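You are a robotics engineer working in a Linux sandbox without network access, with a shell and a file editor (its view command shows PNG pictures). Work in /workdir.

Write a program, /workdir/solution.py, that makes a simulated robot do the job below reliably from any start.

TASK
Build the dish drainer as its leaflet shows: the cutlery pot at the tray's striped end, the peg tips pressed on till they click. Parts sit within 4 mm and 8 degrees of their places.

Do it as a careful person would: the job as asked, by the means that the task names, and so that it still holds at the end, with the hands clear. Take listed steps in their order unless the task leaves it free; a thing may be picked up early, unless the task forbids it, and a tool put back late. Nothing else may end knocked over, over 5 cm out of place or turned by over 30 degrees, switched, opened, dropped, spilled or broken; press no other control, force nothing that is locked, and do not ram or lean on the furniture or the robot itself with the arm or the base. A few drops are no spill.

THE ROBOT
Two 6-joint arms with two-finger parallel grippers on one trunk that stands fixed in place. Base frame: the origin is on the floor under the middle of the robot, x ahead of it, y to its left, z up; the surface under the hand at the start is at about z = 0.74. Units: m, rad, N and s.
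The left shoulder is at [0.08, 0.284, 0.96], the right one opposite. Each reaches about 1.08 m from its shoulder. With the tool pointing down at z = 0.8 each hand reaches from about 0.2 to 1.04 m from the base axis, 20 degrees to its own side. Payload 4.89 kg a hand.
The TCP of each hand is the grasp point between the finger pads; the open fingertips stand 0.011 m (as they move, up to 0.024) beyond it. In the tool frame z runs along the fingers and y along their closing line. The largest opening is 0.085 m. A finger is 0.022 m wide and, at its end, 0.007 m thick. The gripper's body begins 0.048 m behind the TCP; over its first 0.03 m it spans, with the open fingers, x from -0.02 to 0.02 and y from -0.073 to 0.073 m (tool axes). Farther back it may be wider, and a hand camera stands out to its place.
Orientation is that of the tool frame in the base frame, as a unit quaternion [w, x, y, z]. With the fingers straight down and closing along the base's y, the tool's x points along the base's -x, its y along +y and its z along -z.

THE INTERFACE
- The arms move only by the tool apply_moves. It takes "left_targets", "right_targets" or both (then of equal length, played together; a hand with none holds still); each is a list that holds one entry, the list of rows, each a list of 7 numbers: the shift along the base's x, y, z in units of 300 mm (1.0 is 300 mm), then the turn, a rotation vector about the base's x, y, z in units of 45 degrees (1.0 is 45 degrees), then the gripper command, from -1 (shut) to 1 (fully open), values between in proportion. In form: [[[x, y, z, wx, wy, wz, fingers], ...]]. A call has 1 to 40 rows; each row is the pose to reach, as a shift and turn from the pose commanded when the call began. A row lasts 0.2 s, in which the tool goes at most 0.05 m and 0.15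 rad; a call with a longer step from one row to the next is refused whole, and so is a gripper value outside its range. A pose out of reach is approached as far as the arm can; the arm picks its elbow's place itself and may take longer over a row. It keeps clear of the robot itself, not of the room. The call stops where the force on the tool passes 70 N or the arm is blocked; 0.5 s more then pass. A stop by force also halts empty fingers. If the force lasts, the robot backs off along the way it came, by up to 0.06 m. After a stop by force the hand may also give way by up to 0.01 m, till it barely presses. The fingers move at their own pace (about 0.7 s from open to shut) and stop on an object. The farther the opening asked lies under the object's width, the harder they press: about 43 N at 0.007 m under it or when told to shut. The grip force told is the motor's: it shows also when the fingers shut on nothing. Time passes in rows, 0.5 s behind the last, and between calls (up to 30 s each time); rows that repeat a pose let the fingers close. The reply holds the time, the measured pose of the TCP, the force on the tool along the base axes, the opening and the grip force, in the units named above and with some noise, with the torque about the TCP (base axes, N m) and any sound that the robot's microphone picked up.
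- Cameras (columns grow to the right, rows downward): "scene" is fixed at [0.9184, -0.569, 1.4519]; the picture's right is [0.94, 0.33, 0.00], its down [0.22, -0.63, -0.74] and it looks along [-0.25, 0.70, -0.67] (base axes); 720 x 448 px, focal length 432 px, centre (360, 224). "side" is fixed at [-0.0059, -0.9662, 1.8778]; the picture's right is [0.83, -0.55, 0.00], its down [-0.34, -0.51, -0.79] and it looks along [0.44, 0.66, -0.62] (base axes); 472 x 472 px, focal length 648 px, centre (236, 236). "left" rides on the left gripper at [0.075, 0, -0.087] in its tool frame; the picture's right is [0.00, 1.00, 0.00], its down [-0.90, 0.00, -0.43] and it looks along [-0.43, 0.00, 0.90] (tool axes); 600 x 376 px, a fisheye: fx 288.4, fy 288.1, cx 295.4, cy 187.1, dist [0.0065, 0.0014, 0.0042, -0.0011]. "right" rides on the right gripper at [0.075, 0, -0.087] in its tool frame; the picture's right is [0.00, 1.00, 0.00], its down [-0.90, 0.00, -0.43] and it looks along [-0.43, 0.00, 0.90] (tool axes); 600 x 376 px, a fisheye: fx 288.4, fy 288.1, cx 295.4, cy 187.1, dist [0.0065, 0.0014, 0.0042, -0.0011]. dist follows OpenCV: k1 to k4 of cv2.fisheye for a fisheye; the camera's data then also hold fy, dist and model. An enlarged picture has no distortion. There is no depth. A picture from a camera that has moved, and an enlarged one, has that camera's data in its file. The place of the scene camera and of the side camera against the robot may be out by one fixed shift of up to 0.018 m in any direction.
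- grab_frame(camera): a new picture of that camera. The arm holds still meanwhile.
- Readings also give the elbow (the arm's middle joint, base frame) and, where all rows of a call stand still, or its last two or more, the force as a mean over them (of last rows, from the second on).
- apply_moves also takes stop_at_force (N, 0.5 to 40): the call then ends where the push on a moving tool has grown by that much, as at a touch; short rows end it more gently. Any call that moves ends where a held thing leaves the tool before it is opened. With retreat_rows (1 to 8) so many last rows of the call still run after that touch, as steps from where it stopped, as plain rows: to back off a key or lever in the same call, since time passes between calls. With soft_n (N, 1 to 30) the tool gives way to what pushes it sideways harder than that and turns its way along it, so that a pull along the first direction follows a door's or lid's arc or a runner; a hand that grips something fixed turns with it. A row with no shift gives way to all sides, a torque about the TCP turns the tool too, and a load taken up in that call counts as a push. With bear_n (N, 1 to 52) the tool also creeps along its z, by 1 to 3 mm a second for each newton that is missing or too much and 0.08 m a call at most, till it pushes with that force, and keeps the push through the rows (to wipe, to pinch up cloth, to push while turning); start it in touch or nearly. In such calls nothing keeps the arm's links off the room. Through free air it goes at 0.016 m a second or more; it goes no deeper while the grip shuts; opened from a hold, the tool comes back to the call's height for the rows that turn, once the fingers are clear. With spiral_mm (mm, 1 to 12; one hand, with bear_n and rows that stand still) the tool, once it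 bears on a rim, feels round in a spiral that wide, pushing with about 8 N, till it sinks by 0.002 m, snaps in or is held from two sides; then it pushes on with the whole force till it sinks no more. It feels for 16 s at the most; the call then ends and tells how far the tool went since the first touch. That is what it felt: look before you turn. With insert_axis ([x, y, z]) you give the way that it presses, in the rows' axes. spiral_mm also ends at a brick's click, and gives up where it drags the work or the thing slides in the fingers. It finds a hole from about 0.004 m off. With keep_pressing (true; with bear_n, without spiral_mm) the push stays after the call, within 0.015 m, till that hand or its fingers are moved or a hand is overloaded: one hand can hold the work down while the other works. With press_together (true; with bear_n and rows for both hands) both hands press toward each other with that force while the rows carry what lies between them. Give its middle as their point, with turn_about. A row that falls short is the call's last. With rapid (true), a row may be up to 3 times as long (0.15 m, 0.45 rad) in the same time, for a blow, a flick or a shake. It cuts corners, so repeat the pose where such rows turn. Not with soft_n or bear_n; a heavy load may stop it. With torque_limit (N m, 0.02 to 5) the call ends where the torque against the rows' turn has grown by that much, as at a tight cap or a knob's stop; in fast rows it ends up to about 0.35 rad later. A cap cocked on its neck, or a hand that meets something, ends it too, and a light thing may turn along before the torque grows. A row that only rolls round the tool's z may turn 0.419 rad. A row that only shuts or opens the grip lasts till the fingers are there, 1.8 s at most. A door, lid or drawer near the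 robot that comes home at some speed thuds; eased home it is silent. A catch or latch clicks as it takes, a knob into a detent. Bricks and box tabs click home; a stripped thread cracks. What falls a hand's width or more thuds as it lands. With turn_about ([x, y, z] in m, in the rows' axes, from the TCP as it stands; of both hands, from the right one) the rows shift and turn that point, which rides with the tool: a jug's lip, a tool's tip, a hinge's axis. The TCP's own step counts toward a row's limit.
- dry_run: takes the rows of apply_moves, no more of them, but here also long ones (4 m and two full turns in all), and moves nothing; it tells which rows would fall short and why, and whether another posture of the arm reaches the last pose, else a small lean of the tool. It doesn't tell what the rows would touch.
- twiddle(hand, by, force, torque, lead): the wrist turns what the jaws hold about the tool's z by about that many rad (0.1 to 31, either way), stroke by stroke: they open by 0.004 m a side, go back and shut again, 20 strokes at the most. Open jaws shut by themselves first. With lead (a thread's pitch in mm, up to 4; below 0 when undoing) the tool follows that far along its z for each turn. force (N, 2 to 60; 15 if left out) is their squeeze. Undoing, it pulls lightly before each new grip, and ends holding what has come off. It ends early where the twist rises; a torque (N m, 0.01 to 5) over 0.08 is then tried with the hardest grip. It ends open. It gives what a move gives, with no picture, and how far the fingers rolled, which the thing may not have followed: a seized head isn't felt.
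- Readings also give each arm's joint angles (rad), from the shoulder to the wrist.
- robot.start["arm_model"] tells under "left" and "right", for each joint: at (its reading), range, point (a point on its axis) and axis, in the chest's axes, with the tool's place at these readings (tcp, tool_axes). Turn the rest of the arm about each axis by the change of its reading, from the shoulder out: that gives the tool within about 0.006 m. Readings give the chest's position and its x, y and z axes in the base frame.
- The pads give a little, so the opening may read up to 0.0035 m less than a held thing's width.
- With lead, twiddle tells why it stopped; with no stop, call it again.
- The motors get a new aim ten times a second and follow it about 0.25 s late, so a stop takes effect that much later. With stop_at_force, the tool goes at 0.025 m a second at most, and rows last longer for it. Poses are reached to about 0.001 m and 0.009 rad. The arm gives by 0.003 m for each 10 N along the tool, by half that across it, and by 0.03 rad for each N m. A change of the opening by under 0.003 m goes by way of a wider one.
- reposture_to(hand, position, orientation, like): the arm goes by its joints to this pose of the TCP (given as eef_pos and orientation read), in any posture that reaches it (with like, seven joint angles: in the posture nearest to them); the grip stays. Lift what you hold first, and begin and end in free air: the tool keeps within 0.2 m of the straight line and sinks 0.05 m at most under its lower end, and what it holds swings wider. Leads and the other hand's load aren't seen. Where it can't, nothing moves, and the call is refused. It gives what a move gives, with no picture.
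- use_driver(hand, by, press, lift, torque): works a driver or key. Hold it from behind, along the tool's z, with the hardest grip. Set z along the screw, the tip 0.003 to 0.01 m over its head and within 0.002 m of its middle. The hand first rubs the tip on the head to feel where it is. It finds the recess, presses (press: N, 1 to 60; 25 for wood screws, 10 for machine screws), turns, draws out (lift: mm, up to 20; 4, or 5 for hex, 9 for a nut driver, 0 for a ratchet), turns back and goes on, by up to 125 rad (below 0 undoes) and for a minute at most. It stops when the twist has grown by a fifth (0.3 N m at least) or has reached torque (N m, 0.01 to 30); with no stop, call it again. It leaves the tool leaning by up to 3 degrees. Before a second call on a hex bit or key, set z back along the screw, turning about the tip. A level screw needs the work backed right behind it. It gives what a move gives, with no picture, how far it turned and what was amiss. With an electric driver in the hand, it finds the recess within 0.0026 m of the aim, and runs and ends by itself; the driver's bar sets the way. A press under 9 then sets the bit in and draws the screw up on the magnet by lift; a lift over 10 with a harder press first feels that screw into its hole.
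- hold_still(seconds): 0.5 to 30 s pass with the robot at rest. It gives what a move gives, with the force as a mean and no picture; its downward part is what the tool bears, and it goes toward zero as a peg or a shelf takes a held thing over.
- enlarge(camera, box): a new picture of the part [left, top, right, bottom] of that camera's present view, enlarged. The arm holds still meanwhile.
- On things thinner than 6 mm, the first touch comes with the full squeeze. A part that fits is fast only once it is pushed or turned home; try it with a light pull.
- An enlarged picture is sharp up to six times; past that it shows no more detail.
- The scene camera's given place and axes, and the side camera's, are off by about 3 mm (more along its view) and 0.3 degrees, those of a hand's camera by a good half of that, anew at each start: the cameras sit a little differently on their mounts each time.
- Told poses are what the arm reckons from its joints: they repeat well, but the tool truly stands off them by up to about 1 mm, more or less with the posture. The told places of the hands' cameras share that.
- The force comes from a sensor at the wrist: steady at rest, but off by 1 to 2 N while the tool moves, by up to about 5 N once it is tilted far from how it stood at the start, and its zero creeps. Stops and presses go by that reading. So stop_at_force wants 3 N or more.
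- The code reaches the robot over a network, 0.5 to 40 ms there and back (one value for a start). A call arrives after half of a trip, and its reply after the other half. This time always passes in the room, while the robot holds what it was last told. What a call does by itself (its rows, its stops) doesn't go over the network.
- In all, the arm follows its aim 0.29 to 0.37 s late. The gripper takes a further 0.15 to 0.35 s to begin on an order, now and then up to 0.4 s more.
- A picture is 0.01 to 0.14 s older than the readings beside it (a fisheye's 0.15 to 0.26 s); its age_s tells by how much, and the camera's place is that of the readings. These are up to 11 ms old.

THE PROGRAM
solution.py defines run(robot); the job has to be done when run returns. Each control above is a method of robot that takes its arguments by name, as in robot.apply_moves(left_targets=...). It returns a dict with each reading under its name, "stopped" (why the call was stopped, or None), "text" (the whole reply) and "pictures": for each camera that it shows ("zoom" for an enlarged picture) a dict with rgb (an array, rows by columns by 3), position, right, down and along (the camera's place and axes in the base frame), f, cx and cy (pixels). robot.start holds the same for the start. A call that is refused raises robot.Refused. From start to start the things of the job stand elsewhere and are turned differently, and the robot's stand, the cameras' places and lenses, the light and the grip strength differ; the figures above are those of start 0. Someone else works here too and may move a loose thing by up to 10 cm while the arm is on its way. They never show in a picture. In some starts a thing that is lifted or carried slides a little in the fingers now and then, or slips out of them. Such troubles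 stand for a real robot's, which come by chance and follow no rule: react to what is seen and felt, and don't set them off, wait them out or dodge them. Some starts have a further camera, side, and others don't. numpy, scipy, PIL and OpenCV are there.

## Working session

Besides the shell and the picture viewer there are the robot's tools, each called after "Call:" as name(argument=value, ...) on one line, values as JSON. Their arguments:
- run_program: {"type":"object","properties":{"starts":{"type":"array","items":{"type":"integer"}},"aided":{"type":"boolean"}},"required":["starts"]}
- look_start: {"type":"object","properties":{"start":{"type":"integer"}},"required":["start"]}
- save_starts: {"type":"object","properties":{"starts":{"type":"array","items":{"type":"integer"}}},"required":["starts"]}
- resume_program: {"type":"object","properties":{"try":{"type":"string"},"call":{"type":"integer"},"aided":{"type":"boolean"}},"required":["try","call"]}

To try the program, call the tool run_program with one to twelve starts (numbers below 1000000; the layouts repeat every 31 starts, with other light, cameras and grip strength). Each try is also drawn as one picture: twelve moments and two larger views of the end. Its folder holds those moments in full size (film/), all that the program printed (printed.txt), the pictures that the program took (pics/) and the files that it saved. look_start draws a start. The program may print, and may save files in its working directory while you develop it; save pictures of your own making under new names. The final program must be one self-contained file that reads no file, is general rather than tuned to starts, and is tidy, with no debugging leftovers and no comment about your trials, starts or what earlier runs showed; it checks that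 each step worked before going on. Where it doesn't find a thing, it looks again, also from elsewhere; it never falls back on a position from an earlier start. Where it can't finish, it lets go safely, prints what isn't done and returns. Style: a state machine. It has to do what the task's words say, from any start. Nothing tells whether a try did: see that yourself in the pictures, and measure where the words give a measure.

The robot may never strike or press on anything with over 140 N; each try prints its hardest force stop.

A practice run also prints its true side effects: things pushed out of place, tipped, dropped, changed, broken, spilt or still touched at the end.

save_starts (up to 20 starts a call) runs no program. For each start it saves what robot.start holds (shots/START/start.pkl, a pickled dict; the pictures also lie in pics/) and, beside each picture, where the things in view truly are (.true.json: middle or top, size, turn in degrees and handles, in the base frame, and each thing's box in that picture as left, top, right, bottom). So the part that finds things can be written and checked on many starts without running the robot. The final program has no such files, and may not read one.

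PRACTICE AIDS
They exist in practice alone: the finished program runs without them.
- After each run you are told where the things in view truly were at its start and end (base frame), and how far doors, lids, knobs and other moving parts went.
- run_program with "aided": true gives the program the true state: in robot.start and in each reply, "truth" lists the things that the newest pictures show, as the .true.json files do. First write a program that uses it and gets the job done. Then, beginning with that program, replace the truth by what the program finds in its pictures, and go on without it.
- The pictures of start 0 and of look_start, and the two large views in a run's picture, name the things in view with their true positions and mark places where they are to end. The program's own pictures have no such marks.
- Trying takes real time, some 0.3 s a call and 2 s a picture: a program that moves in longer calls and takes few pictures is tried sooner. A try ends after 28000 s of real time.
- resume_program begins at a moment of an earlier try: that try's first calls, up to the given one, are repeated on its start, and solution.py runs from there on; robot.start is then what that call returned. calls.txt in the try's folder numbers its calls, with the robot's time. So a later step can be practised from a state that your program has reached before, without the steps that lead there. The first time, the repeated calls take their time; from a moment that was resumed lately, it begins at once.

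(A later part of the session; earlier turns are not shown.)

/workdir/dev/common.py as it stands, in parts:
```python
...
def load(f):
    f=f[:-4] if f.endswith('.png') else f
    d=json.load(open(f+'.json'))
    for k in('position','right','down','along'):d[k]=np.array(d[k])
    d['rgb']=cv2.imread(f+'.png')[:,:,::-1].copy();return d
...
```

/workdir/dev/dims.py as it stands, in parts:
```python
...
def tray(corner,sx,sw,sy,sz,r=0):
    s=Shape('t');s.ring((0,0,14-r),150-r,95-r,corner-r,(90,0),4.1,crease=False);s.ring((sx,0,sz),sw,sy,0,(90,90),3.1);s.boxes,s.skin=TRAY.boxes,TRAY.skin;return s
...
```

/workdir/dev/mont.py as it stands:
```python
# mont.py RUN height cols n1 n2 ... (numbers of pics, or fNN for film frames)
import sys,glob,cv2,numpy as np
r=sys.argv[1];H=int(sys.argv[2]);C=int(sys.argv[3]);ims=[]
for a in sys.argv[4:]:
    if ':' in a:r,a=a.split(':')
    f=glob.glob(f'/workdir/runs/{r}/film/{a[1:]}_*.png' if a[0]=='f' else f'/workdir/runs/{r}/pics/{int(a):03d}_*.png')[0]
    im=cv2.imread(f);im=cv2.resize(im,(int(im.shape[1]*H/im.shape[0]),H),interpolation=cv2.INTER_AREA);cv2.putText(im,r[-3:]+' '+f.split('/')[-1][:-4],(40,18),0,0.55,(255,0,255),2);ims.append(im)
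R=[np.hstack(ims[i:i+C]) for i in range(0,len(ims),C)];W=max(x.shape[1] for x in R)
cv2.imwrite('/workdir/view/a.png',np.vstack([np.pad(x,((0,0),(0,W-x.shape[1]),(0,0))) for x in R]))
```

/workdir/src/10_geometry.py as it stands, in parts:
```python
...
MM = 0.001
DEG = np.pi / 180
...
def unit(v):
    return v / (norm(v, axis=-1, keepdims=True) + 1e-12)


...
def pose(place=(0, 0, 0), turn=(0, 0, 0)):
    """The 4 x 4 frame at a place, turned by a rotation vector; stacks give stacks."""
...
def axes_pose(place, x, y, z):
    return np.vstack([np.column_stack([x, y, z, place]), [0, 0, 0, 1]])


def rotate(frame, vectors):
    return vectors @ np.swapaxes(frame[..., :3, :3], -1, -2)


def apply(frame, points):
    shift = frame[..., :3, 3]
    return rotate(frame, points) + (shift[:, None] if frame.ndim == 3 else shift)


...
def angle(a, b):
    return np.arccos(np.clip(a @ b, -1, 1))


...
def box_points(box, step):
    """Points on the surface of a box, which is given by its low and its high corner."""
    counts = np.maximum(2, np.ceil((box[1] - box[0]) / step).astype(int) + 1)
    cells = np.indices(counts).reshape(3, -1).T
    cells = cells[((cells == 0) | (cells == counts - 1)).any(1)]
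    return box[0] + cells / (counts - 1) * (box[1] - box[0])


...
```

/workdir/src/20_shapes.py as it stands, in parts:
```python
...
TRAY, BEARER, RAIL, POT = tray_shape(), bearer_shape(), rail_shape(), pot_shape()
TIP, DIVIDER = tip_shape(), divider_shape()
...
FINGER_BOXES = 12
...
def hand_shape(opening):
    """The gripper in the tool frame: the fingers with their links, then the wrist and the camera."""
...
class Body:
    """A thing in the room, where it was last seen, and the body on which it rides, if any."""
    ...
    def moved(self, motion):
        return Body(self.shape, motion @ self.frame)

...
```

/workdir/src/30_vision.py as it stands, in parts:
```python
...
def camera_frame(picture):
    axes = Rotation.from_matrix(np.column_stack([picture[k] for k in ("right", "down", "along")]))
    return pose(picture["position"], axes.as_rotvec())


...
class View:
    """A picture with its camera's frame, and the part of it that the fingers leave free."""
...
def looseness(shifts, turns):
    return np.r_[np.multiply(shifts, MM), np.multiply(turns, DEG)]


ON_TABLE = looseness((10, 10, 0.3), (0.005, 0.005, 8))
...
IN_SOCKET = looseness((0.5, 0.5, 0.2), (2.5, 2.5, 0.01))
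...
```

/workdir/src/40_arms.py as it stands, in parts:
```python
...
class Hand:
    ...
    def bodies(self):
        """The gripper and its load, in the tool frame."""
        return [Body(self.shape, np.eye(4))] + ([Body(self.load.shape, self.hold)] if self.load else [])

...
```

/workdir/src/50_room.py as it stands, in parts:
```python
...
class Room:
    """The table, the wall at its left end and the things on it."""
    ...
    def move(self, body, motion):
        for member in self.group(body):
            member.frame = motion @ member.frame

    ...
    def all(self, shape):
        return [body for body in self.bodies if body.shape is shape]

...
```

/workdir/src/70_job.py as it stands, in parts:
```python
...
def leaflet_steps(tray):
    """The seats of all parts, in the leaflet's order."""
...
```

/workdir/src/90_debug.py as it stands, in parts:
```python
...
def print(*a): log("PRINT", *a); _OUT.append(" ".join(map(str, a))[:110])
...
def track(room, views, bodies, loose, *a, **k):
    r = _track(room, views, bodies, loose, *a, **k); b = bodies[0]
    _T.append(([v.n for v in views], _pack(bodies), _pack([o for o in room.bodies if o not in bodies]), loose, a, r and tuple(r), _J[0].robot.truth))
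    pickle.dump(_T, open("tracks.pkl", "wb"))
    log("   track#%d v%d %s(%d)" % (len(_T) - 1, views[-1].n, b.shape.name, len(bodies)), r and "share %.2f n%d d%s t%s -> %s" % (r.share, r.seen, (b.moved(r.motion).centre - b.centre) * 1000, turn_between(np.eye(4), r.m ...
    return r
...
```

```bash
cd /workdir && for s in 142 127; do echo == $s; grep -E "^CARRY|^CHECK|OFF" -A2 runs/030_start$s/log.txt | grep -E "track|OFF" | cut -c1-150; grep -n "^APPROACH divider" -A32 runs/030_start$s/log.txt | cut -c1-170; done; cd dev; python mont.py 025_start142 600 3 285 293 303
```

```text
== 142
   track#5 v23 tray(1) share 1.00 n219 d[-0.5  0.2 -0.3] t[0. 0. 0.] -> [623.8 112.1 740.5] r[-21.6   0.    0. ]
   track#6 v23 bearer(1) share 0.91 n304 d[ 1. -0.  0.] t[ 0.  -0.  -0.1] -> [527.2 150.8 744.5] r[68.3 -0.   0. ]
   OFF [ 0.3 -0.9  0. ] r[-0.1 -0.   0. ]
   track#10 v30 tray(2) share 0.98 n405 d[-0.3 -0.6  0.4] t[ 0.  0. -0.] -> [624.  111.7 741. ] r[-21.7   0.    0. ]
   track#11 v30 bearer(1) share 0.95 n292 d[ 0.5  0.  -0.1] t[-0.  0. -0.] -> [722.1  73.1 744.8] r[68.3  0.   0. ]
   OFF [ 0.2 -0.4 -0.1] r[-0.  0.  0.]
   track#13 v33 rail(1) share 1.00 n106 d[ 0.2 -0.  -0.1] t[-0.1 -0.3  0.1] -> [646.8 145.6 882.4] r[-21.4  -0.2  -0.1]
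   track#17 v37 tray(3) share 0.93 n364 d[0.2 0.1 0.1] t[ 0.  -0.   0.1] -> [624.3 111.6 741. ] r[-21.6   0.    0. ]
   track#18 v37 rail(1) share 0.96 n306 d[ 0.1 -0.4 -0.1] t[-0.  -0.  -0.1] -> [606.7  64.6 756.9] r[-21.8  -0.    0. ]
   OFF [ 0.2 -0.3 -0.1] r[-0.1 -0.   0. ]
   track#27 v49 tray(4) share 0.97 n591 d[0.1 0.1 0.2] t[ 0.  -0.  -0.1] -> [624.4 111.6 741.1] r[-21.8  -0.    0. ]
   track#28 v49 rail(1) share 0.94 n304 d[ 0.  -0.4 -0.1] t[ 0.   0.  -0.1] -> [643.4 157.2 756.9] r[-22.1  -0.    0. ]
   OFF [ 0.2 -0.4 -0.1] r[-0.1 -0.   0. ]
   track#31 v52 long peg(1) share 0.92 n122 d[ 0.2 -0.2 -0. ] t[-0.2 -0.2 -0. ] -> [649.3  47.4 833.1] r[ 0.1 -0.6 -0.2]
   track#34 v56 tray(5) share 0.95 n811 d[0.  0.1 0.2] t[ 0.  -0.  -0.1] -> [623.9 110.9 741.7] r[-21.8  -0.    0. ]
   track#35 v56 long peg(1) share 1.00 n252 d[-0.6  0.2 -0. ] t[ 0.1 -0.3  0. ] -> [647.6  47.5 767.5] r[-0.1 -0.3  0.1]
   OFF [-0.2  0.3 -0. ] r[-0.1 -0.3  0.1]
   track#38 v59 long peg(1) share 0.93 n120 d[-0.4 -0.3  0.9] t[-0.1  0.1  0. ] -> [683.3 140.1 835. ] r[0.2 0.2 0.2]
   track#41 v63 tray(5) share 0.95 n575 d[-0.1 -0.1  0. ] t[ 0. -0. -0.] -> [623.8 111.3 741.8] r[-21.7  -0.    0. ]
   track#42 v63 long peg(1) share 0.96 n252 d[-0.1 -0.1 -0. ] t[ 0.1 -0.1 -0. ] -> [684.5 140.1 767.6] r[-0.  -0.1  0.1]
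   OFF [ 0. -0. -0.] r[-0.  -0.1  0.1]
   track#53 v80 tray(5) share 0.92 n794 d[-0.3  0.1 -0.3] t[-0.  -0.   0.1] -> [624.3 111.5 741.5] r[-21.8  -0.    0. ]
   track#54 v80 pot(1) share 0.95 n506 d[-0.   0.1 -0.4] t[-0.  -0.  -0.2] -> [709.6  76.6 782.9] r[-22.1  -0.    0. ]
   OFF [-0.1  0.1 -0.4] r[-0.2 -0.   0. ]
   track#56 v83 tip(1) share 0.97 n65 d[0.4 0.2 0. ] t[ 0.2 -0.3  0. ] -> [688.4  27.3 986.9] r[ 0.  -0.3 -0. ]
   track#59 v87 tray(6) share 0.89 n864 d[-0.1  0.3 -0.3] t[-0. -0. -0.] -> [623.8 111.  741.6] r[-21.7  -0.    0. ]
   track#60 v87 tip(1) share 0.91 n198 d[-0.5 -0.2 -0. ] t[ 0. -0. -0.] -> [646.4  47.1 881.3] r[-0. -0.  0.]
   OFF [-0.5 -0.2 -0. ] r[-0. -0.  0.]
   track#65 v94 tray(6) share 0.88 n501 d[ 0.1  0.1 -0.3] t[-0. -0.  0.] -> [624.1 111.3 741. ] r[-21.7  -0.    0. ]
   track#66 v94 tip(1) share 1.00 n198 d[-0.5 -0.2 -0.1] t[ 0. -0. -0.] -> [684.4 139.9 880.7] r[ 0. -0. -0.]
   OFF [-0.5 -0.2 -0.1] r[ 0. -0. -0.]
   track#72 v101 tray(6) share 0.88 n285 d[-0.3 -0.5  0.1] t[-0.  0.  0.] -> [623.6 111.2 741. ] r[-21.8  -0.    0. ]
   track#73 v101 divider(1) share 1.00 n94 d[ 0.5 -0.2  0. ] t[0.1 0.6 0. ] -> [709.   76.1 788.4] r[-22.2   0.6  -0.1]
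   OFF [ 0.  -0.1  0. ] r[-0.   0.6 -0.1]
364:APPROACH divider
365-     c276 t540 r n22  [906.4 -92.9 897.1] F [ 1.7 -0.1  0.4] w16.3 g0
366-   track#67 v96 peg block(1) share 0.98 n173 d[ 0.3 -0.   0. ] t[ 0.  0. -0.] -> [801.9 -81.9 740.8] r[-0. -0.  0.]
367-   track#68 v96 divider(1) share 1.00 n186 d[0.1 0.3 0. ] t[-0.3  0.   0. ] -> [906.9 -81.9 744.9] r[90.   0.3  0. ]
368-GRASP divider
369-     c279 t541 r n4  [907.2 -89.8 877.8] F [1.5 0.1 0.7] w16.3 g0
370-     c280 t544 r n8 stop_a=8 [907.4 -84.1 847.4] F [ 1.4 -0.1  0.8] w16.3 g0
371-     c281 t546 r n4  [907.3 -84.  847.3] F [ 1.6 -0.1  0.7] w4.0 g38
372-     c282 t548 r n7  [907.1 -84.  877.8] F [ 1.5 -0.5 -0.1] w4.0 g38
373-CARRY divider
374-     c283 t553 r n22  [754.2  23.9 997.5] F [ 0.9 -0.4 -0.4] w4.0 g38
375-     c284 t556 r n10  [707.2  57.4 991. ] F [ 0.3 -0.3  0. ] w4.0 g38
376-   track#69 v97 divider(1) share 1.00 n66 d[-0.5  0.2  0.8] t[0.1 0.  0. ] -> [708.6  56.3 888.6] r[-22.3   0.3  -0.2]
377-   track#70 v99 tray(6) share 0.99 n588 d[-0.1  0.3 -0.1] t[ 0.   0.  -0.1] -> [624.  111.6 740.9] r[-21.8  -0.    0. ]
378-   track#71 v99 pot(1) share 1.00 n466 d[-0.  -0.1 -0.1] t[ 0.  0. -0.] -> [709.3  76.5 782.3] r[-22.2  -0.    0. ]
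379-INSERT divider
380-     c288 t558 r n5  [707.3  77.4 989.5] F [-0.2 -0.5 -0.3] w4.0 g38
381-     c289 t559 r n4 stop_a=7 [707.5  77.5 974. ] F [ 0.2 -0.6 -0.2] w4.0 g38
382-     c290 t561 r n7 stop_a=7 [707.7  77.2 963.2] F [ 0.4 -0.3  0.2] w4.0 g38
383-     c291 t565 r n17 stop_a=10 [706.5  77.5 891.2] F [ 0.2 -0.6  3.2] w4.0 g38
384-     c292 t567 r n4 bear_n=9 [706.8  77.8 891. ] F [ 0.  -1.   8.8] w4.0 g38
385-     c293 t569 r n4  [706.6  77.9 891.3] F [ 0.4 -0.5  0.1] w16.8 g0
386-     c294 t571 r n6  [698.5  80.4 935.6] F [ 0.3 -0.7 -0.3] w16.8 g0
387-CHECK divider
388-   track#72 v101 tray(6) share 0.88 n285 d[-0.3 -0.5  0.1] t[-0.  0.  0.] -> [623.6 111.2 741. ] r[-21.8  -0.    0. ]
389-   track#73 v101 divider(1) share 1.00 n94 d[ 0.5 -0.2  0. ] t[0.1 0.6 0. ] -> [709.   76.1 788.4] r[-22.2   0.6  -0.1]
390-   OFF [ 0.  -0.1  0. ] r[-0.   0.6 -0.1]
391-CHOOSE 
392-WITHDRAW short peg
393-     c297 t576 r n22  [ 419.8 -279.3 1360.1] F [1.  0.2 0. ] w16.8 g0
394-     c298 t578 r n3  [ 420.3 -279.6 1360.1] F [0.6 0.1 0.2] w16.8 g0
395-REPORT short peg
396-PRINT Not done: a short peg is not fitted; a short peg is not fitted; a short peg is not fitted; a short peg is not fitted; a short peg is not fitted; a short peg is 
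== 127
   track#5 v23 tray(1) share 1.00 n323 d[-0.4 -0.   0.1] t[-0. -0.  0.] -> [678.   -0.8 740.8] r[17.1  0.  -0. ]
   track#6 v23 bearer(1) share 0.95 n328 d[ 0.2 -0.9  0.1] t[-0.  -0.   0.4] -> [577.8 -32.6 745. ] r[107.4   0.    0. ]
   OFF [-0.9  0.1  0.1] r[0.4 0.  0. ]
   track#8 v26 bearer(1) share 0.98 n98 d[-0.2  0.9 -0.2] t[-0.2 -0.1  0. ] -> [738.4  -9.3 834.3] r[107.4   0.4  -0.3]
   track#10 v30 tray(2) share 0.98 n387 d[0.2 0.4 0.3] t[-0.  -0.   0.1] -> [678.9  -0.7 741.2] r[17.1  0.  -0. ]
   track#11 v30 bearer(1) share 0.93 n294 d[ 0.2 -0.8  0.2] t[-0.  -0.  -0.3] -> [779.4  29.4 745.4] r[106.8   0.   -0. ]
   OFF [-0.8  0.1  0.2] r[-0.3  0.  -0. ]
   track#13 v33 rail(1) share 1.00 n110 d[-0.3 -0.1 -0.3] t[0. 0. 0.] -> [673.   30.8 898.5] r[17.2 -0.1 -0. ]
   track#17 v37 tray(3) share 0.95 n342 d[ 0.3  0.1 -0.4] t[-0.  -0.   0.2] -> [678.9  -1.  740.9] r[17.3 -0.  -0. ]
   track#18 v37 rail(1) share 1.00 n302 d[ 0.3 -0.3  0. ] t[ 0. -0. -0.] -> [694.2 -49.8 757.1] r[17.3 -0.  -0. ]
   OFF [ 0.2 -0.4  0. ] r[-0. -0. -0.]
   track#20 v40 rail(1) share 1.00 n110 d[-0.1  0.  -0.1] t[-0.  0. -0.] -> [644.5 125.8 897.8] r[17.1 -0.1 -0.3]
   track#24 v44 tray(4) share 0.98 n602 d[-0.3  0.3 -0.1] t[-0.  0.  0.] -> [679.2  -0.7 741.3] r[17.1 -0.  -0. ]
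   track#25 v44 rail(1) share 1.00 n302 d[ 0.2 -0.4 -0.1] t[ 0.  0. -0.] -> [664.7  45.9 757.4] r[17.1  0.   0. ]
   OFF [ 0.1 -0.5 -0.1] r[-0.  0.  0.]
   track#28 v47 long peg(1) share 0.93 n123 d[-0.2  0.1 -0.3] t[0.2 0.  0. ] -> [737.5 -35.  832.6] r[ 0.2 -0.1  0.4]
   track#31 v51 tray(5) share 1.00 n570 d[-0.1  0.  -0.1] t[ 0.   0.  -0.2] -> [678.4  -0.1 741.3] r[17.  0. -0.]
   track#32 v51 long peg(1) share 0.96 n252 d[-0.1  0.  -0. ] t[ 0.  -0.1 -0. ] -> [736.7 -35.8 767.4] r[-0.2 -0.1  0. ]
   OFF [-0.   0.1 -0. ] r[-0.2 -0.1  0. ]
   track#38 v58 tray(5) share 0.99 n508 d[ 0.3 -0.3  0.1] t[0. 0. 0.] -> [678.6   0.  741.2] r[17.1  0.  -0. ]
   track#39 v58 long peg(1) share 0.90 n252 d[-0.4  0.3 -0. ] t[ 0.  -0.2  0. ] -> [707.1  60.1 767.3] r[ 0.  -0.2  0. ]
   OFF [-0.2  0.3 -0. ] r[ 0.  -0.2  0. ]
   track#45 v65 tray(5) share 0.87 n727 d[ 0.3 -0.1 -0. ] t[ 0.  0. -0.] -> [678.4  -0.3 741.4] r[17.1  0.   0. ]
   track#46 v65 pot(1) share 0.99 n502 d[-0.9 -0.1 -0.6] t[-0.  -0.   0.4] -> [765.8  26.  782.9] r[17.8 -0.  -0. ]
   OFF [-0.9  0.3 -0.6] r[ 0.4 -0.  -0. ]
   track#48 v68 tip(1) share 0.97 n66 d[ 1.1  0.3 -0.5] t[ 0.  -0.1  0. ] -> [758.5 -55.8 911.9] r[ 0.5 -0.3 -0.1]
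   track#51 v72 tray(6) share 0.99 n482 d[0.1 0.3 0. ] t[ 0.   0.  -0.1] -> [678.2   0.2 741.3] r[17.  0.  0.]
   track#52 v72 tip(1) share 0.93 n198 d[-0.4 -0.2 -0.1] t[ 0. -0. -0.] -> [736.  -35.8 881.4] r[-0.1  0.   0. ]
   OFF [-0.4 -0.2 -0.1] r[-0.1  0.   0. ]
   track#57 v79 tray(6) share 0.93 n429 d[-0.3  0.  -0.1] t[ 0.   0.  -0.1] -> [678.2   0.2 741.1] r[17.1  0.   0. ]
   track#58 v79 tip(1) share 0.94 n198 d[-0.4 -0.1 -0. ] t[ 0. -0. -0.] -> [706.2  60.  881.1] r[-0.1 -0.   0. ]
   OFF [-0.4 -0.1 -0. ] r[-0.1 -0.   0. ]
   track#64 v86 tray(6) share 0.97 n920 d[-0.2  0.6 -0.1] t[-0.   0.  -0.2] -> [678.5   0.2 741. ] r[17.  0.  0.]
   track#65 v86 divider(1) share 0.94 n112 d[ 0.4 -0.2  0.1] t[0.3 0.3 0. ] -> [766.   26.4 788.5] r[17.6  0.2  0.4]
   OFF [0.1 0.  0.1] r[0.  0.2 0.4]
305:APPROACH divider
306-     c231 t411 r n17  [ 945.5 -182.1  894.2] F [ 0.5 -0.5 -1. ] w63.2 g0
307-   track#59 v81 peg block(1) share 0.89 n54 d[-0.5  0.1 -0.1] t[0.  0.  0.1] -> [ 851.3 -181.8  741. ] r[-0. -0.  0.]
308-   track#60 v81 divider(1) share 0.99 n184 d[ 0.3 -0.1 -0.1] t[ 0.2 -0.1 -0. ] -> [ 956.7 -181.8  744.9] r[90.  -0.2 -0.1]
309-GRASP divider
310-     c234 t413 r n4  [ 949.3 -182.4  875.3] F [ 0.1 -0.4 -0.2] w63.2 g0
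311-     c235 t415 r n8 stop_a=8 [ 954.7 -182.3  843.8] F [ 0.6 -0.4 -0.3] w63.2 g0
312-     c236 t417 r n4  [ 954.8 -182.2  844. ] F [ 0.1 -0.7 -0.8] w50.0 g38
313-     c237 t419 r n7  [ 955.1 -182.5  873.9] F [ 0.  -0.5 -1.1] w50.0 g38
314-CARRY divider
315-     c238 t424 r n22  [787.5   2.  994.4] F [ 0.4 -0.6 -1. ] w50.0 g39
316-     c239 t426 r n7  [765.4  24.2 987.3] F [-0.3 -0.4 -0.5] w50.0 g39
317-   track#61 v82 divider(1) share 1.00 n97 d[-0.1 -0.2  0.6] t[-0.4  0.  -0. ] -> [764.9  25.1 888. ] r[17.6  0.1 -0.7]
318-   track#62 v84 tray(6) share 0.97 n1254 d[ 0.5 -0.6  0. ] t[ 0.  -0.   0.1] -> [678.7  -0.4 741.2] r[17.2  0.   0. ]
319-   track#63 v84 pot(1) share 0.99 n414 d[-0.   0.1 -0. ] t[ 0. -0. -0.] -> [766.   26.  782.6] r[17.8 -0.   0. ]
320-INSERT divider
321-     c243 t428 r n4  [766.8  24.2 987.1] F [-0.3 -1.2 -0.1] w50.0 g39
322-     c244 t430 r n5 stop_a=7 [766.6  23.7 970.2] F [-0.2 -0.7  0.1] w50.0 g39
323-     c245 t432 r n7 stop_a=7 [766.7  23.7 961.6] F [ 0.  -0.8  0. ] w50.0 g38
324-     c246 t436 r n17 stop_a=10 [767.1  23.9 889.5] F [-0.5 -1.   5.5] w50.0 g39
325-     c247 t437 r n4 bear_n=9 [767.2  24.  889.4] F [-0.9 -1.   8.1] w50.0 g39
326-     c248 t440 r n4  [767.2  23.9 889.7] F [-0.2 -0.7 -0.2] w63.6 g0
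327-     c249 t441 r n6  [769.2  15.9 934.3] F [-0.1 -0.6 -0.5] w63.6 g0
328-CHECK divider
329-   track#64 v86 tray(6) share 0.97 n920 d[-0.2  0.6 -0.1] t[-0.   0.  -0.2] -> [678.5   0.2 741. ] r[17.  0.  0.]
330-   track#65 v86 divider(1) share 0.94 n112 d[ 0.4 -0.2  0.1] t[0.3 0.3 0. ] -> [766.   26.4 788.5] r[17.6  0.2  0.4]
331-   OFF [0.1 0.  0.1] r[0.  0.2 0.4]
332-CHOOSE 
333-WITHDRAW short peg
334-     c252 t447 r n22  [ 419.9 -280.4 1360.1] F [ 0.  -0.7 -0.5] w63.6 g0
335-     c253 t448 r n3  [ 420.4 -279.7 1360.4] F [ 0.2 -1.  -0.4] w63.6 g0
336-REPORT short peg
337-PRINT Not done: a short peg is not fitted; a short peg is not fitted; a short peg is not fitted; a short peg is not fitted; a short peg is not fitted; a short peg is 
```

View /workdir/view/a.png

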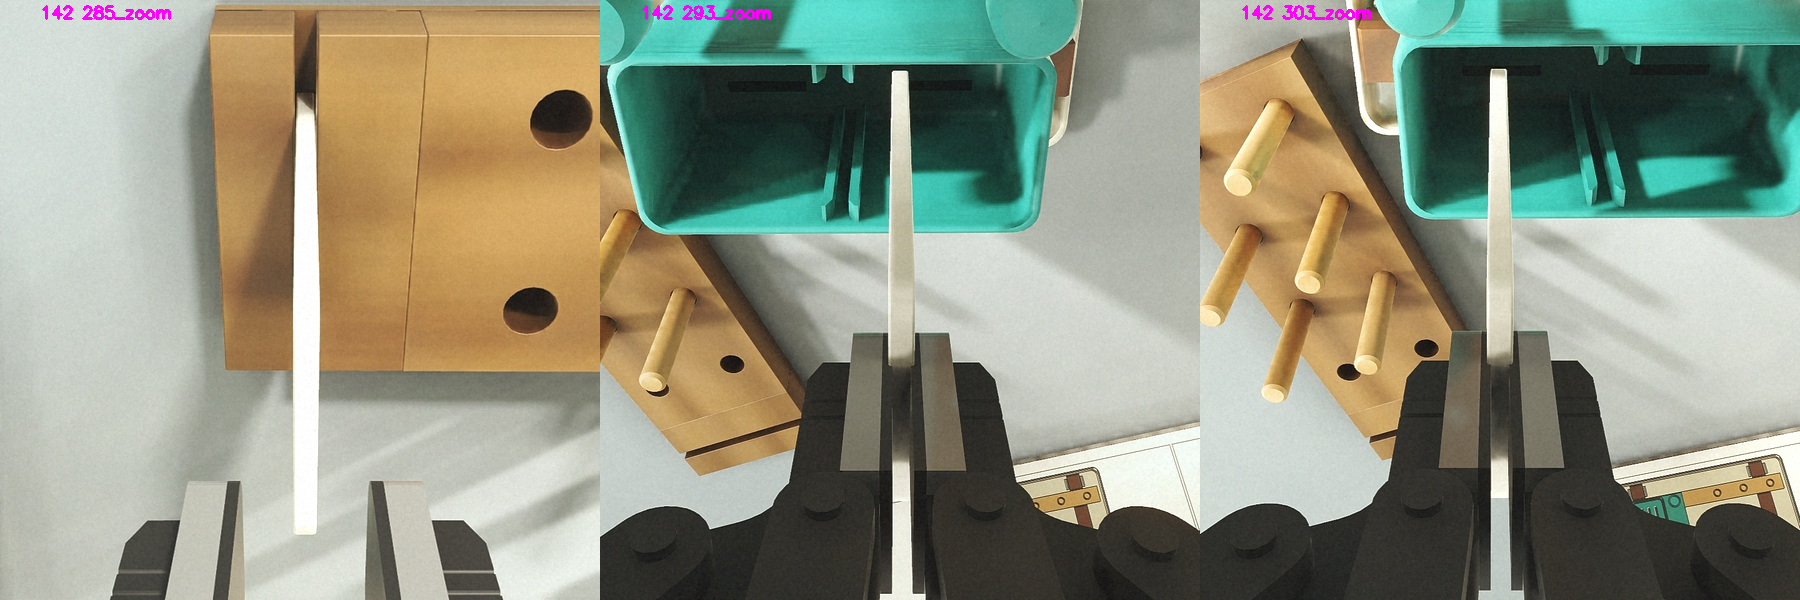

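```bash
cd /workdir && cat dev/lib.py | head -40; cat dev/ends.py; sed -n '/^class Room/,/def on_free_spots/p' src/50_room.py; grep -n "^def gone" -A14 src/60_finding.py; grep -n "^def turned" -A6 src/10_geometry.py; grep -n "FAR_TO_NEAR =" src/*.py; sed -n 1,14p src/70_job.py; cat dev/ed.py
```

```text
import glob,sys
sys.path.insert(0,'/workdir/dev')
from common import load,truth,stack,row,ortho,ticks,plane
import pickle,json
for _f in sorted(glob.glob('/workdir/src/[0-8]*.py')):exec(compile(open(_f).read(),_f,'exec'))
np.set_printoptions(precision=2,suppress=True,linewidth=170)
def overlay(view,bodies,others=(),scale=1):
    im=cv2.resize(view.lens['rgb'][:,:,::-1],None,fx=scale,fy=scale,interpolation=cv2.INTER_CUBIC if scale>=1 else cv2.INTER_AREA).copy()
    if not bodies:return im
    p,a,c=visible_edges(view,bodies,others)
    if not len(p):return im
    o,s=nearby_edges(view,p,a,c,1*MM);ok=((abs(o)<0.25*MM+view.pixel_size(p)[:,None])&(s>0.4)).any(1)
    for u,v,k in zip(*view.pixels(p),ok):cv2.circle(im,(int(((u+.5)*scale-.5)*16),int(((v+.5)*scale-.5)*16)),14,(255,0,0) if k else (0,0,255),-1,cv2.LINE_AA,4)
    return im
def resid(view,body,others=(),reach=1.5*MM):
    p,a,c=visible_edges(view,[body],others);o,s=nearby_edges(view,p,a,c,reach)
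    b=(s*np.exp(-0.5*(o/(reach*.6))**2)).argmax(1);r=np.arange(len(p))
    return apply(inv(body.frame),p),rotate(inv(body.frame),c),o[r,b],s[r,b]
def true_bodies(things):
    out=[]
    for t in things:
        f=pose((*t['centre'][:2],t['foot_top_z'][0]),t['yaw']*DEG*Z);n=t['name']
        S={'enamel drainer tray':TRAY,'notched bearer':BEARER,'drilled rail':RAIL,'cutlery pot':POT,'peg tip':TIP,'short peg':SHORT_PEG,'long peg':LONG_PEG,'pot divider':DIVIDER}.get(n)
        if S is None:continue
        if S is BEARER:f=f@pose(turn=np.pi/2*Z)
        if S is POT:f=f@pose((0.0165,0,0))
        if S is DIVIDER:out.append(Body(BLOCK,pose((t['centre'][0]-0.105,t['centre'][1],0.74))))
        out.append(Body(S,f))
    return out
def show(f):return f'{f[:3,3]*1000} rot {Rotation.from_matrix(f[:3,:3]).as_euler("ZYX")/DEG}'
SH={s.name:s for s in(TRAY,BEARER,RAIL,POT,TIP,DIVIDER,SHORT_PEG,LONG_PEG,BLOCK,LEAFLET)}
def rundir(r):return glob.glob(f'/workdir/runs/{r}')[0] if 'start' in r else sorted(glob.glob(f'/workdir/runs/*_start{r}'))[-1]
def vload(r,n):
    p,f,c=pickle.load(open(f'{rundir(r)}/v{n:03d}.pkl','rb'));p['rgb']=cv2.imdecode(p['rgb'],1);return View(p,f,c)
def unpack(l):return [Body(SH[n],f) for n,f in l]
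def tracks(r):return pickle.load(open(rundir(r)+'/tracks.pkl','rb'))
def face(v,frame,o,ex,ey,hx,hy,res):
    xs=np.arange(-hx,hx+res/2,res);ys=np.arange(hy,-hy-res/2,-res);A,B=np.meshgrid(xs,ys)
    P=apply(frame,((np.array(o)+A.reshape(-1,1)*ex+B.reshape(-1,1)*ey)*MM));u,w=v.pixels(P)
    return ticks(cv2.remap(v.lens['rgb'],np.float32(u).reshape(A.shape),np.float32(w).reshape(A.shape),cv2.INTER_CUBIC)[:,:,::-1].copy(),hx*MM,hy*MM,res*MM,0.002,5)
import sys,glob,cv2,numpy as np,json
from lib import *
ims=[];E={l.split()[0]:l.split() for l in open(sys.argv[2])}
for d in sorted(glob.glob('/workdir/runs/%s_start*'%sys.argv[1]),key=lambda d:int(d.split('start')[1])):
    s=d.split('start')[1];x,y,a=map(float,E[s][1].split(','));c=np.array([x/1000,y/1000,0.81])
    f=sorted(glob.glob(d+'/pics/*_right.png')+glob.glob(d+'/pics/*_left.png'))[-5:]
    st=apply(pose(c,a*DEG*Z),np.array([0.3,0,0]));f=min(f,key=lambda f:norm(np.array(json.load(open(f[:-3]+'json'))['position'])-st))
    j=json.load(open(f[:-3]+'json'));im=cv2.imread(f)
    u,v=project(j,apply(inv(camera_frame(j)),c));u=int(np.clip(u,150,450));v=int(np.clip(v,140,236))
    im=cv2.resize(im[v-140:v+140,u-150:u+150],None,fx=1.5,fy=1.5,interpolation=cv2.INTER_CUBIC);cv2.putText(im,s,(5,22),0,0.8,(255,0,255),2);ims.append(im)
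cv2.imwrite('/workdir/view/a.png',np.vstack([np.hstack(ims[i:i+4]) for i in range(0,12,4)]))
class Room:
    """The table, the wall at its left end and the things on it."""

    def __init__(self):
        self.level, self.wall, self.front = 0.74, 0.52, None
        self.bodies, self.lost = [], []

    def group(self, body):
        return [body] + [rider for rider in self.bodies + self.lost if rider.base is body]

    def move(self, body, motion):
        for member in self.group(body):
            member.frame = motion @ member.frame

    def lower_to_table(self, body):
        self.move(body, pose((self.level - body.skin[:, 2].min()) * Z))

    def lose(self, body):
        body.base = None
        for member in self.group(body):
            self.bodies.remove(member)
            self.lost.append(member)

    def regain(self, body, frame):
        self.move(body, frame @ inv(body.frame))
        for member in self.group(body):
            self.lost.remove(member)
            self.bodies.append(member)

    def taken(self, body):
        """Whether a body would reach into one of the known ones."""
        return any(min(other.distance(body.skin).min(), body.distance(other.skin).min()) < -5 * MM
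                   for other in self.bodies if other.shape is not LEAFLET)

    def places(self, near=None):
        """Points all over the table, or only those near a point."""
        places = grid(np.array([self.front + 0.42, self.wall - 0.62, self.level]), 0.42, 0.62, 4 * MM)
        return places if near is None else places[norm((places - near)[:, :2], axis=1) < 0.25]

    def all(self, shape):
        return [body for body in self.bodies if body.shape is shape]

    def cloud(self, *ignored):
        return np.vstack([np.zeros((0, 3)), *(body.skin for body in self.bodies + self.lost if body not in ignored)])

    def relief(self, *ignored):
        """A function that tells the height of the table, or of what stands on it, under points."""
        def cells(points):
            return np.clip(points[..., :2] / MM + (0.5, 800.5), 0, 1599).astype(np.int32)
        heights = np.full((1600, 1600), self.level, np.float32)
        boxes = [box for body in self.bodies if body not in ignored
                 for box in apply(body.frame, body.shape.corners).reshape(-1, 8, 3)]
        for box in sorted(boxes, key=lambda box: box[:, 2].max()):
            cv2.fillConvexPoly(heights, cv2.convexHull(cells(box)), box[:, 2].max())
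        return lambda points: heights.T[tuple(np.moveaxis(cells(points), -1, 0))]

    def leeway(self, body):
        """How far a body may be off from where it was seen."""
        if body.base:
            loosely = body.base.shape is BLOCK or body.shape is DIVIDER
            return IN_SOCKET if loosely else IN_HOLE if body.shape.slender else IN_SEAT
        return ON_TABLE if body.frame[2, 2] > 0.9995 and body.frame[2, 3] < self.level + 2.5 * MM else TUMBLED

    def hand_gap(self, shape, tool, cloud):
        """The room that a hand has at a tool frame and on its way there along the fingers."""
        wall = self.wall - apply(tool, shape.skin)[:, 1].max()
        return min(wall, *(gap(shape, tool @ pose(-back * Z), cloud, 0.01) for back in (0, 0.02, STANDOFF)))

    def reachable(self, hand, shape, tools, lift):
        """Whether a hand gets to each of the tool frames, back from it and up from it."""
        fine = apply(tools, shape.corners)[..., 2].min(1) > self.level + 1 * MM
        for nearby in (tools, tools @ pose(-STANDOFF * Z), shifted(tools, lift * Z)):
            posture = hand.posture(nearby)
            fine &= posture.possible & (posture.leftmost < self.wall)
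        return fine

    def picks(self, part, grip, rough, relief):
        """Tool frames for a grip of a part, how each then holds it, and their costs.

        Rough ones also meet the part askew or off its middle; it squares itself as the fingers shut.
        """
        skews, pitches = np.array(list(itertools.product(SKEWS if rough else [0], PITCHES))).T * DEG
        leans = pose(turn=np.outer(pitches, Y)) @ pose((PINCH - fingertip(grip.width)) * Z)
        tools = centred = squared = np.zeros((0, 4, 4))
        costs = np.zeros(0)
        for line, play in itertools.product(closing_lines(part, grip), (0, 0.5, 1, 1) if rough else [0]):
            down = unit(line * line[2] - Z)
            upright = axes_pose(apply(part.frame, grip.centre), np.cross(line, down), line, down)
            aside, ahead, twist = DICE.uniform(-play, play, (3, len(leans)))
            on_pads = leans @ pose(np.outer(ahead, 6 * MM * X))
            askew = upright @ pose(turn=np.outer(skews, X) + np.outer(twist, 12 * DEG * Z)) @ on_pads
            tools = np.concatenate([tools, askew @ pose(np.outer(aside, 5 * MM * Y))])
            centred, squared = np.concatenate([centred, askew]), np.concatenate([squared, upright @ on_pads])
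            costs = np.r_[costs, grip.cost + 20 * abs(skews) + 6 * abs(pitches) + 2 * play]
        fingertips = np.vstack([hand_shape(width).corners for width in (grip.width, grip.opening)])
        fingertips = apply(tools, fingertips[fingertips[:, 2] > 0])
        rise = np.maximum(0, (relief(fingertips) - fingertips[..., 2]).max(1) + 1.5 * MM)
        costs[rise > 13 * MM] = np.inf
        rise = pose(np.outer(rise, Z)) if len(rise) else np.eye(4)
        pad = np.array([(x, grip.width / 2 - 1.5 * MM, fingertip(grip.width) - back)
                        for x in span(8.5 * MM, 8.5 * MM) for back in (0.5 * MM, PINCH)])
        for side in (-1, 1):
            touches = apply(inv(part.frame) @ rise @ centred, pad * (1, side, 1)) - part.shape.centre
            short = (abs(touches) - part.shape.size / 2).max(2).min(1)
            costs += np.maximum(0, short) / min(0.02 * part.shape.size.min(), 0.5 * MM)
        return rise @ tools, inv(rise @ squared) @ part.frame, costs

    def plan(self, hands, part, goals, rough=False, lift=0.03, limit=COSTLY):
        """The cheapest way for one of the hands to take a part to one of the goal frames, if any."""
        around_pick, around_goal, relief = self.cloud(part), self.cloud(*self.group(part)), self.relief(part)
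        bulk = part.shape.skin * (Z if part.shape.round else 1)
        goals, likes = (np.array(column) for column in zip(*itertools.product(goals, part.shape.symmetries)))
        ends, best = goals @ inv(likes), None
        for (rank, hand), grip in itertools.product(enumerate(hands), part.shape.grips):
            if 3 * rank + grip.cost > limit:
                continue
            shape, shutting = hand_shape(grip.opening), hand_shape(grip.width + 3 * MM)
            picks, holds, costs = self.picks(part, grip, rough, relief)
            costs += 3 * rank + 2.5 * repeats(part, picks) + 0.15 * abs(hand.posture(picks).roll)
            too_level = (inv(holds)[:, :3, 2] @ ends[:, 2, :3].T).min(1) > -0.45
            costs[too_level | ~self.reachable(hand, shape, picks, 0.03)] = np.inf
            for i in np.argsort(costs):
                if costs[i] > limit:
                    break
                cost = costs[i] + crowding(self.hand_gap(shape, picks[i], around_pick))
                if cost > limit or min(gap(shape, picks[i], part.skin), gap(shutting, inv(holds[i]), bulk),
                                       gap(shutting, picks[i], around_pick)) < 0.5 * MM:
                    continue
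                places = ends @ inv(holds[i])
                totals = cost + 0.15 * abs(hand.posture(places).roll) + 3 * angle(places[:, :3, 2], -Z)
                totals[~self.reachable(hand, shutting, places, lift)] = np.inf
                for k in np.argsort(totals):
                    if totals[k] > limit:
                        break
                    total = totals[k] + crowding(self.hand_gap(shape, places[k], around_goal))
                    if total < limit:
                        best = Plan(total, hand, part, grip, picks[i], holds[i] @ likes[k], goals[k])
                        limit = total - 0.1
        return best

    def on_free_spots(self, part, hand, rests):
227:def gone(room, views, body):
228-    """Whether near pictures show the place where a body was, and not the body."""
229-    views = [view for view in views if norm(body.centre - view.eye) < 0.42]
230-    whole = sum(len(outline(body, view.eye)[0]) for view in views)
231-    found = fit(views, [body], room.leeway(body), room.bodies, reaches=(5 * MM, 3 * MM, 2 * MM))
232-    return found.seen > 0.5 * whole and found.share < 0.5
71:def turned(frame, turn, about):
72-    return pose(about, turn) @ pose(-about) @ frame
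73-
74-
75-def turn_between(start, end):
76-    return Rotation.from_matrix(end[:3, :3] @ start[:3, :3].T).as_rotvec()
77-
src/60_finding.py:4:FAR_TO_NEAR = (6 * MM, 3 * MM, 1.5 * MM, 1 * MM)
# ------------------------------------------------------------------------------------- the job

PARKING = np.array([0.42, 0.28, 1.36])
ELSEWHERE = np.array([(0, 0, 0), (-0.5, -1, 0), (0.5, 1, 0), (-1, 0.5, 0), (1, -0.5, 0)])
NEAR_LOOKOUTS = np.array([(-0.04, -0.08, 0.22), (0.08, 0, 0.22), (-0.04, 0.08, 0.22)])
WIDE_LOOKOUTS = np.array([(0.07, 0, 0.22), (-0.04, -0.1, 0.22), (0.16, -0.1, 0.22), (0.16, 0.1, 0.22),
                          (-0.04, 0.1, 0.22)])
PATIENCE = 20


class Seat:
    """Where a part belongs, and from how high above that it is guided.

    A mate names the seat of a support, a point of that support, and the part's point that meets it.
# transactional edit helpers: nothing is written unless the whole script passes
import glob,atexit,sys
F={f:open(f).read() for f in sorted(glob.glob('/workdir/src/*.py'))};_bad=[]
_h=sys.excepthook
def _hook(*a):_bad.append(1);print('EDIT FAILED (nothing written):',str(a[1])[:300])
sys.excepthook=_hook
atexit.register(lambda:_bad or [open(f,'w').write(t) for f,t in F.items()])
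def _hits(a):
    h=[f for f in F if a in F[f]];m=[f for f in h if 'debug' not in f];return m or h
def rep(a,b,count=1):
    hits=_hits(a);n=sum(F[f].count(a) for f in hits)
    assert n>=1 and (count==0 or n==count),(n,a)
    for f in hits:F[f]=F[f].replace(a,b)
def between(a,z,b):
    hits=_hits(a);assert len(hits)==1,(hits,a)
    t=F[hits[0]];assert t.count(a)==1,a;i=t.index(a);assert not z or z in t[i+len(a):],('end',z);j=t.index(z,i+len(a)) if z else len(t);F[hits[0]]=t[:i]+b+t[j:]
```

```bash
cd /workdir/dev && cat > lean.py <<'E'
from lib import *
import time
LEAN=looseness((1,1,0.2),(2.5,2.5,0.01))
for run in sys.argv[1:]:
  for l in open('end%s.txt'%run):
    w=l.split();d='/workdir/runs/%s_start%s'%(run,w[0]);x,y,a=map(float,w[1].split(','))
    room=Room();tray=Body(TRAY,pose((x/1000,y/1000,0.741),a*DEG*Z));room.bodies=[tray];seats=leaflet_steps(tray)
    for s in seats:s.part=Body(s.shape,s.frame,tray);room.bodies.append(s.part)
    views=[]
    for f in sorted(glob.glob(d+'/pics/*_right.png')+glob.glob(d+'/pics/*_left.png'))[-5:]:
        j=json.load(open(f[:-3]+'json'));j['rgb']=cv2.imread(f)[:,:,::-1].copy();cam=camera_frame(j)
        mount=axes_pose(np.array([.075,0,-.087]),Y,unit(np.array([-.9,0,-.43])),unit(np.array([-.43,0,.9])));tool=cam@inv(mount)
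        views.append(View(j,cam,[apply(tool,box_points(b,12*MM)) for b in hand_shape(0.085).boxes[:FINGER_BOXES]]))
    t=time.time()
    f=track(room,views,[tray]+room.all(RAIL),ON_TABLE);room.move(tray,f.motion);o='%s tray %.2f'%(w[0],f.share)
    for s in seats:
        if s.shape is TIP:
            peg=s.supports[0].part;f=track(room,views,[peg,s.part],IN_SOCKET,peg.frame)
            o+=' | '+('none' if not f else '%.2f n%d lean %.1f %s'%(f.share,f.seen,angle(f.motion[:3,2],Z)/DEG,rotate(inv(tray.frame),s.part.moved(f.motion).centre-s.part.centre)*1000))
    print(o,'%.1fs'%(time.time()-t))
E
OMP_NUM_THREADS=1 python lean.py 025 022
```

```text
124 tray 0.92 | 0.90 n426 lean 0.3 [-0.69  0.92 -0.5 ] | 0.84 n278 lean 0.3 [ 0.8   0.04 -0.37] 0.3s
125 tray 0.92 | 0.90 n619 lean 0.2 [ 0.26  0.69 -0.44] | 0.83 n674 lean 0.5 [-0.64 -0.52 -0.53] 0.3s
126 tray 0.94 | 0.85 n338 lean 0.5 [-0.16 -0.72 -0.17] | 0.80 n611 lean 0.4 [ 0.19 -0.72 -0.58] 0.4s
127 tray 0.93 | 0.90 n582 lean 0.1 [-0.05 -0.36 -0.18] | 0.89 n638 lean 0.2 [ 0.49 -0.43 -0.1 ] 0.3s
131 tray 0.90 | 0.88 n298 lean 0.3 [-0.76  0.15 -0.52] | 0.94 n572 lean 0.3 [-0.2  -0.16 -0.7 ] 0.4s
133 tray 0.94 | 0.94 n388 lean 0.0 [-1.14 -0.   -0.34] | 0.97 n301 lean 0.1 [-0.    0.03 -0.35] 0.2s
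142 tray 0.95 | 0.92 n606 lean 2.7 [ 6.1  -0.66 -0.81] | 0.91 n588 lean 2.3 [ 4.97 -0.23 -0.57] 0.3s
143 tray 0.84 | 0.93 n363 lean 0.2 [ 0.36 -0.48 -0.19] | 0.92 n611 lean 0.4 [-0.12 -0.83 -0.25] 0.4s
149 tray 0.94 | 0.89 n274 lean 0.4 [ 0.3  -0.86 -0.34] | 0.94 n431 lean 0.3 [ 0.22 -0.11 -0.53] 0.2s
151 tray 0.93 | 0.89 n448 lean 0.2 [ 0.62 -0.11 -0.5 ] | 0.86 n274 lean 0.6 [ 0.89 -0.82 -0.35] 0.3s
153 tray 0.95 | 0.96 n346 lean 0.1 [-0.34  0.34 -0.53] | 0.92 n606 lean 0.2 [-0.28  1.25 -0.64] 0.2s
154 tray 0.95 | 0.86 n329 lean 0.2 [ 0.35 -0.55 -0.28] | 0.87 n601 lean 0.3 [-0.41 -0.66 -0.63] 0.3s
112 tray 0.91 | 0.82 n368 lean 0.6 [ 0.44 -0.11 -0.2 ] | 0.63 n584 lean 0.3 [ 0.26  0.18 -0.27] 1.1s
113 tray 0.85 | 0.80 n304 lean 0.1 [-0.46  0.19 -0.11] | 0.74 n420 lean 0.1 [-0.58  0.99 -0.29] 1.0s
114 tray 0.85 | 0.96 n404 lean 0.2 [-0.08  1.34 -0.39] | 0.94 n578 lean 0.1 [-0.25  1.45 -0.31] 0.3s
115 tray 0.71 | 0.79 n368 lean 0.5 [ 0.75 -0.43 -0.15] | none 3.9s
116 tray 0.91 | 0.86 n346 lean 0.3 [-0.47  1.07 -0.5 ] | 0.93 n611 lean 0.2 [-0.46  0.61 -0.74] 0.3s
117 tray 0.93 | 0.87 n290 lean 0.3 [ 0.61  0.37 -0.46] | 0.79 n396 lean 0.4 [ 1.02  0.87 -0.37] 0.2s
118 tray 0.92 | 0.93 n274 lean 0.2 [ 0.04 -0.54 -0.11] | 0.96 n426 lean 0.3 [ 0.09 -0.36 -0.19] 0.2s
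119 tray 0.93 | 0.97 n310 lean 0.2 [ 0.04 -0.31 -0.4 ] | 0.91 n597 lean 0.5 [ 0.24 -0.97 -0.44] 0.3s
120 tray 0.89 | 0.81 n426 lean 0.1 [-0.12  0.08 -0.38] | 0.92 n274 lean 0.3 [ 0.56 -0.31 -0.3 ] 0.4s
121 tray 0.91 | 0.83 n387 lean 0.1 [-0.66  0.24 -0.13] | 0.85 n314 lean 0.2 [ 0.48  0.89 -0.2 ] 0.4s
123 tray 0.94 | 0.95 n323 lean 0.2 [ 0.29  0.63 -0.32] | 0.90 n591 lean 0.2 [-0.47  0.29 -0.43] 0.4s
```

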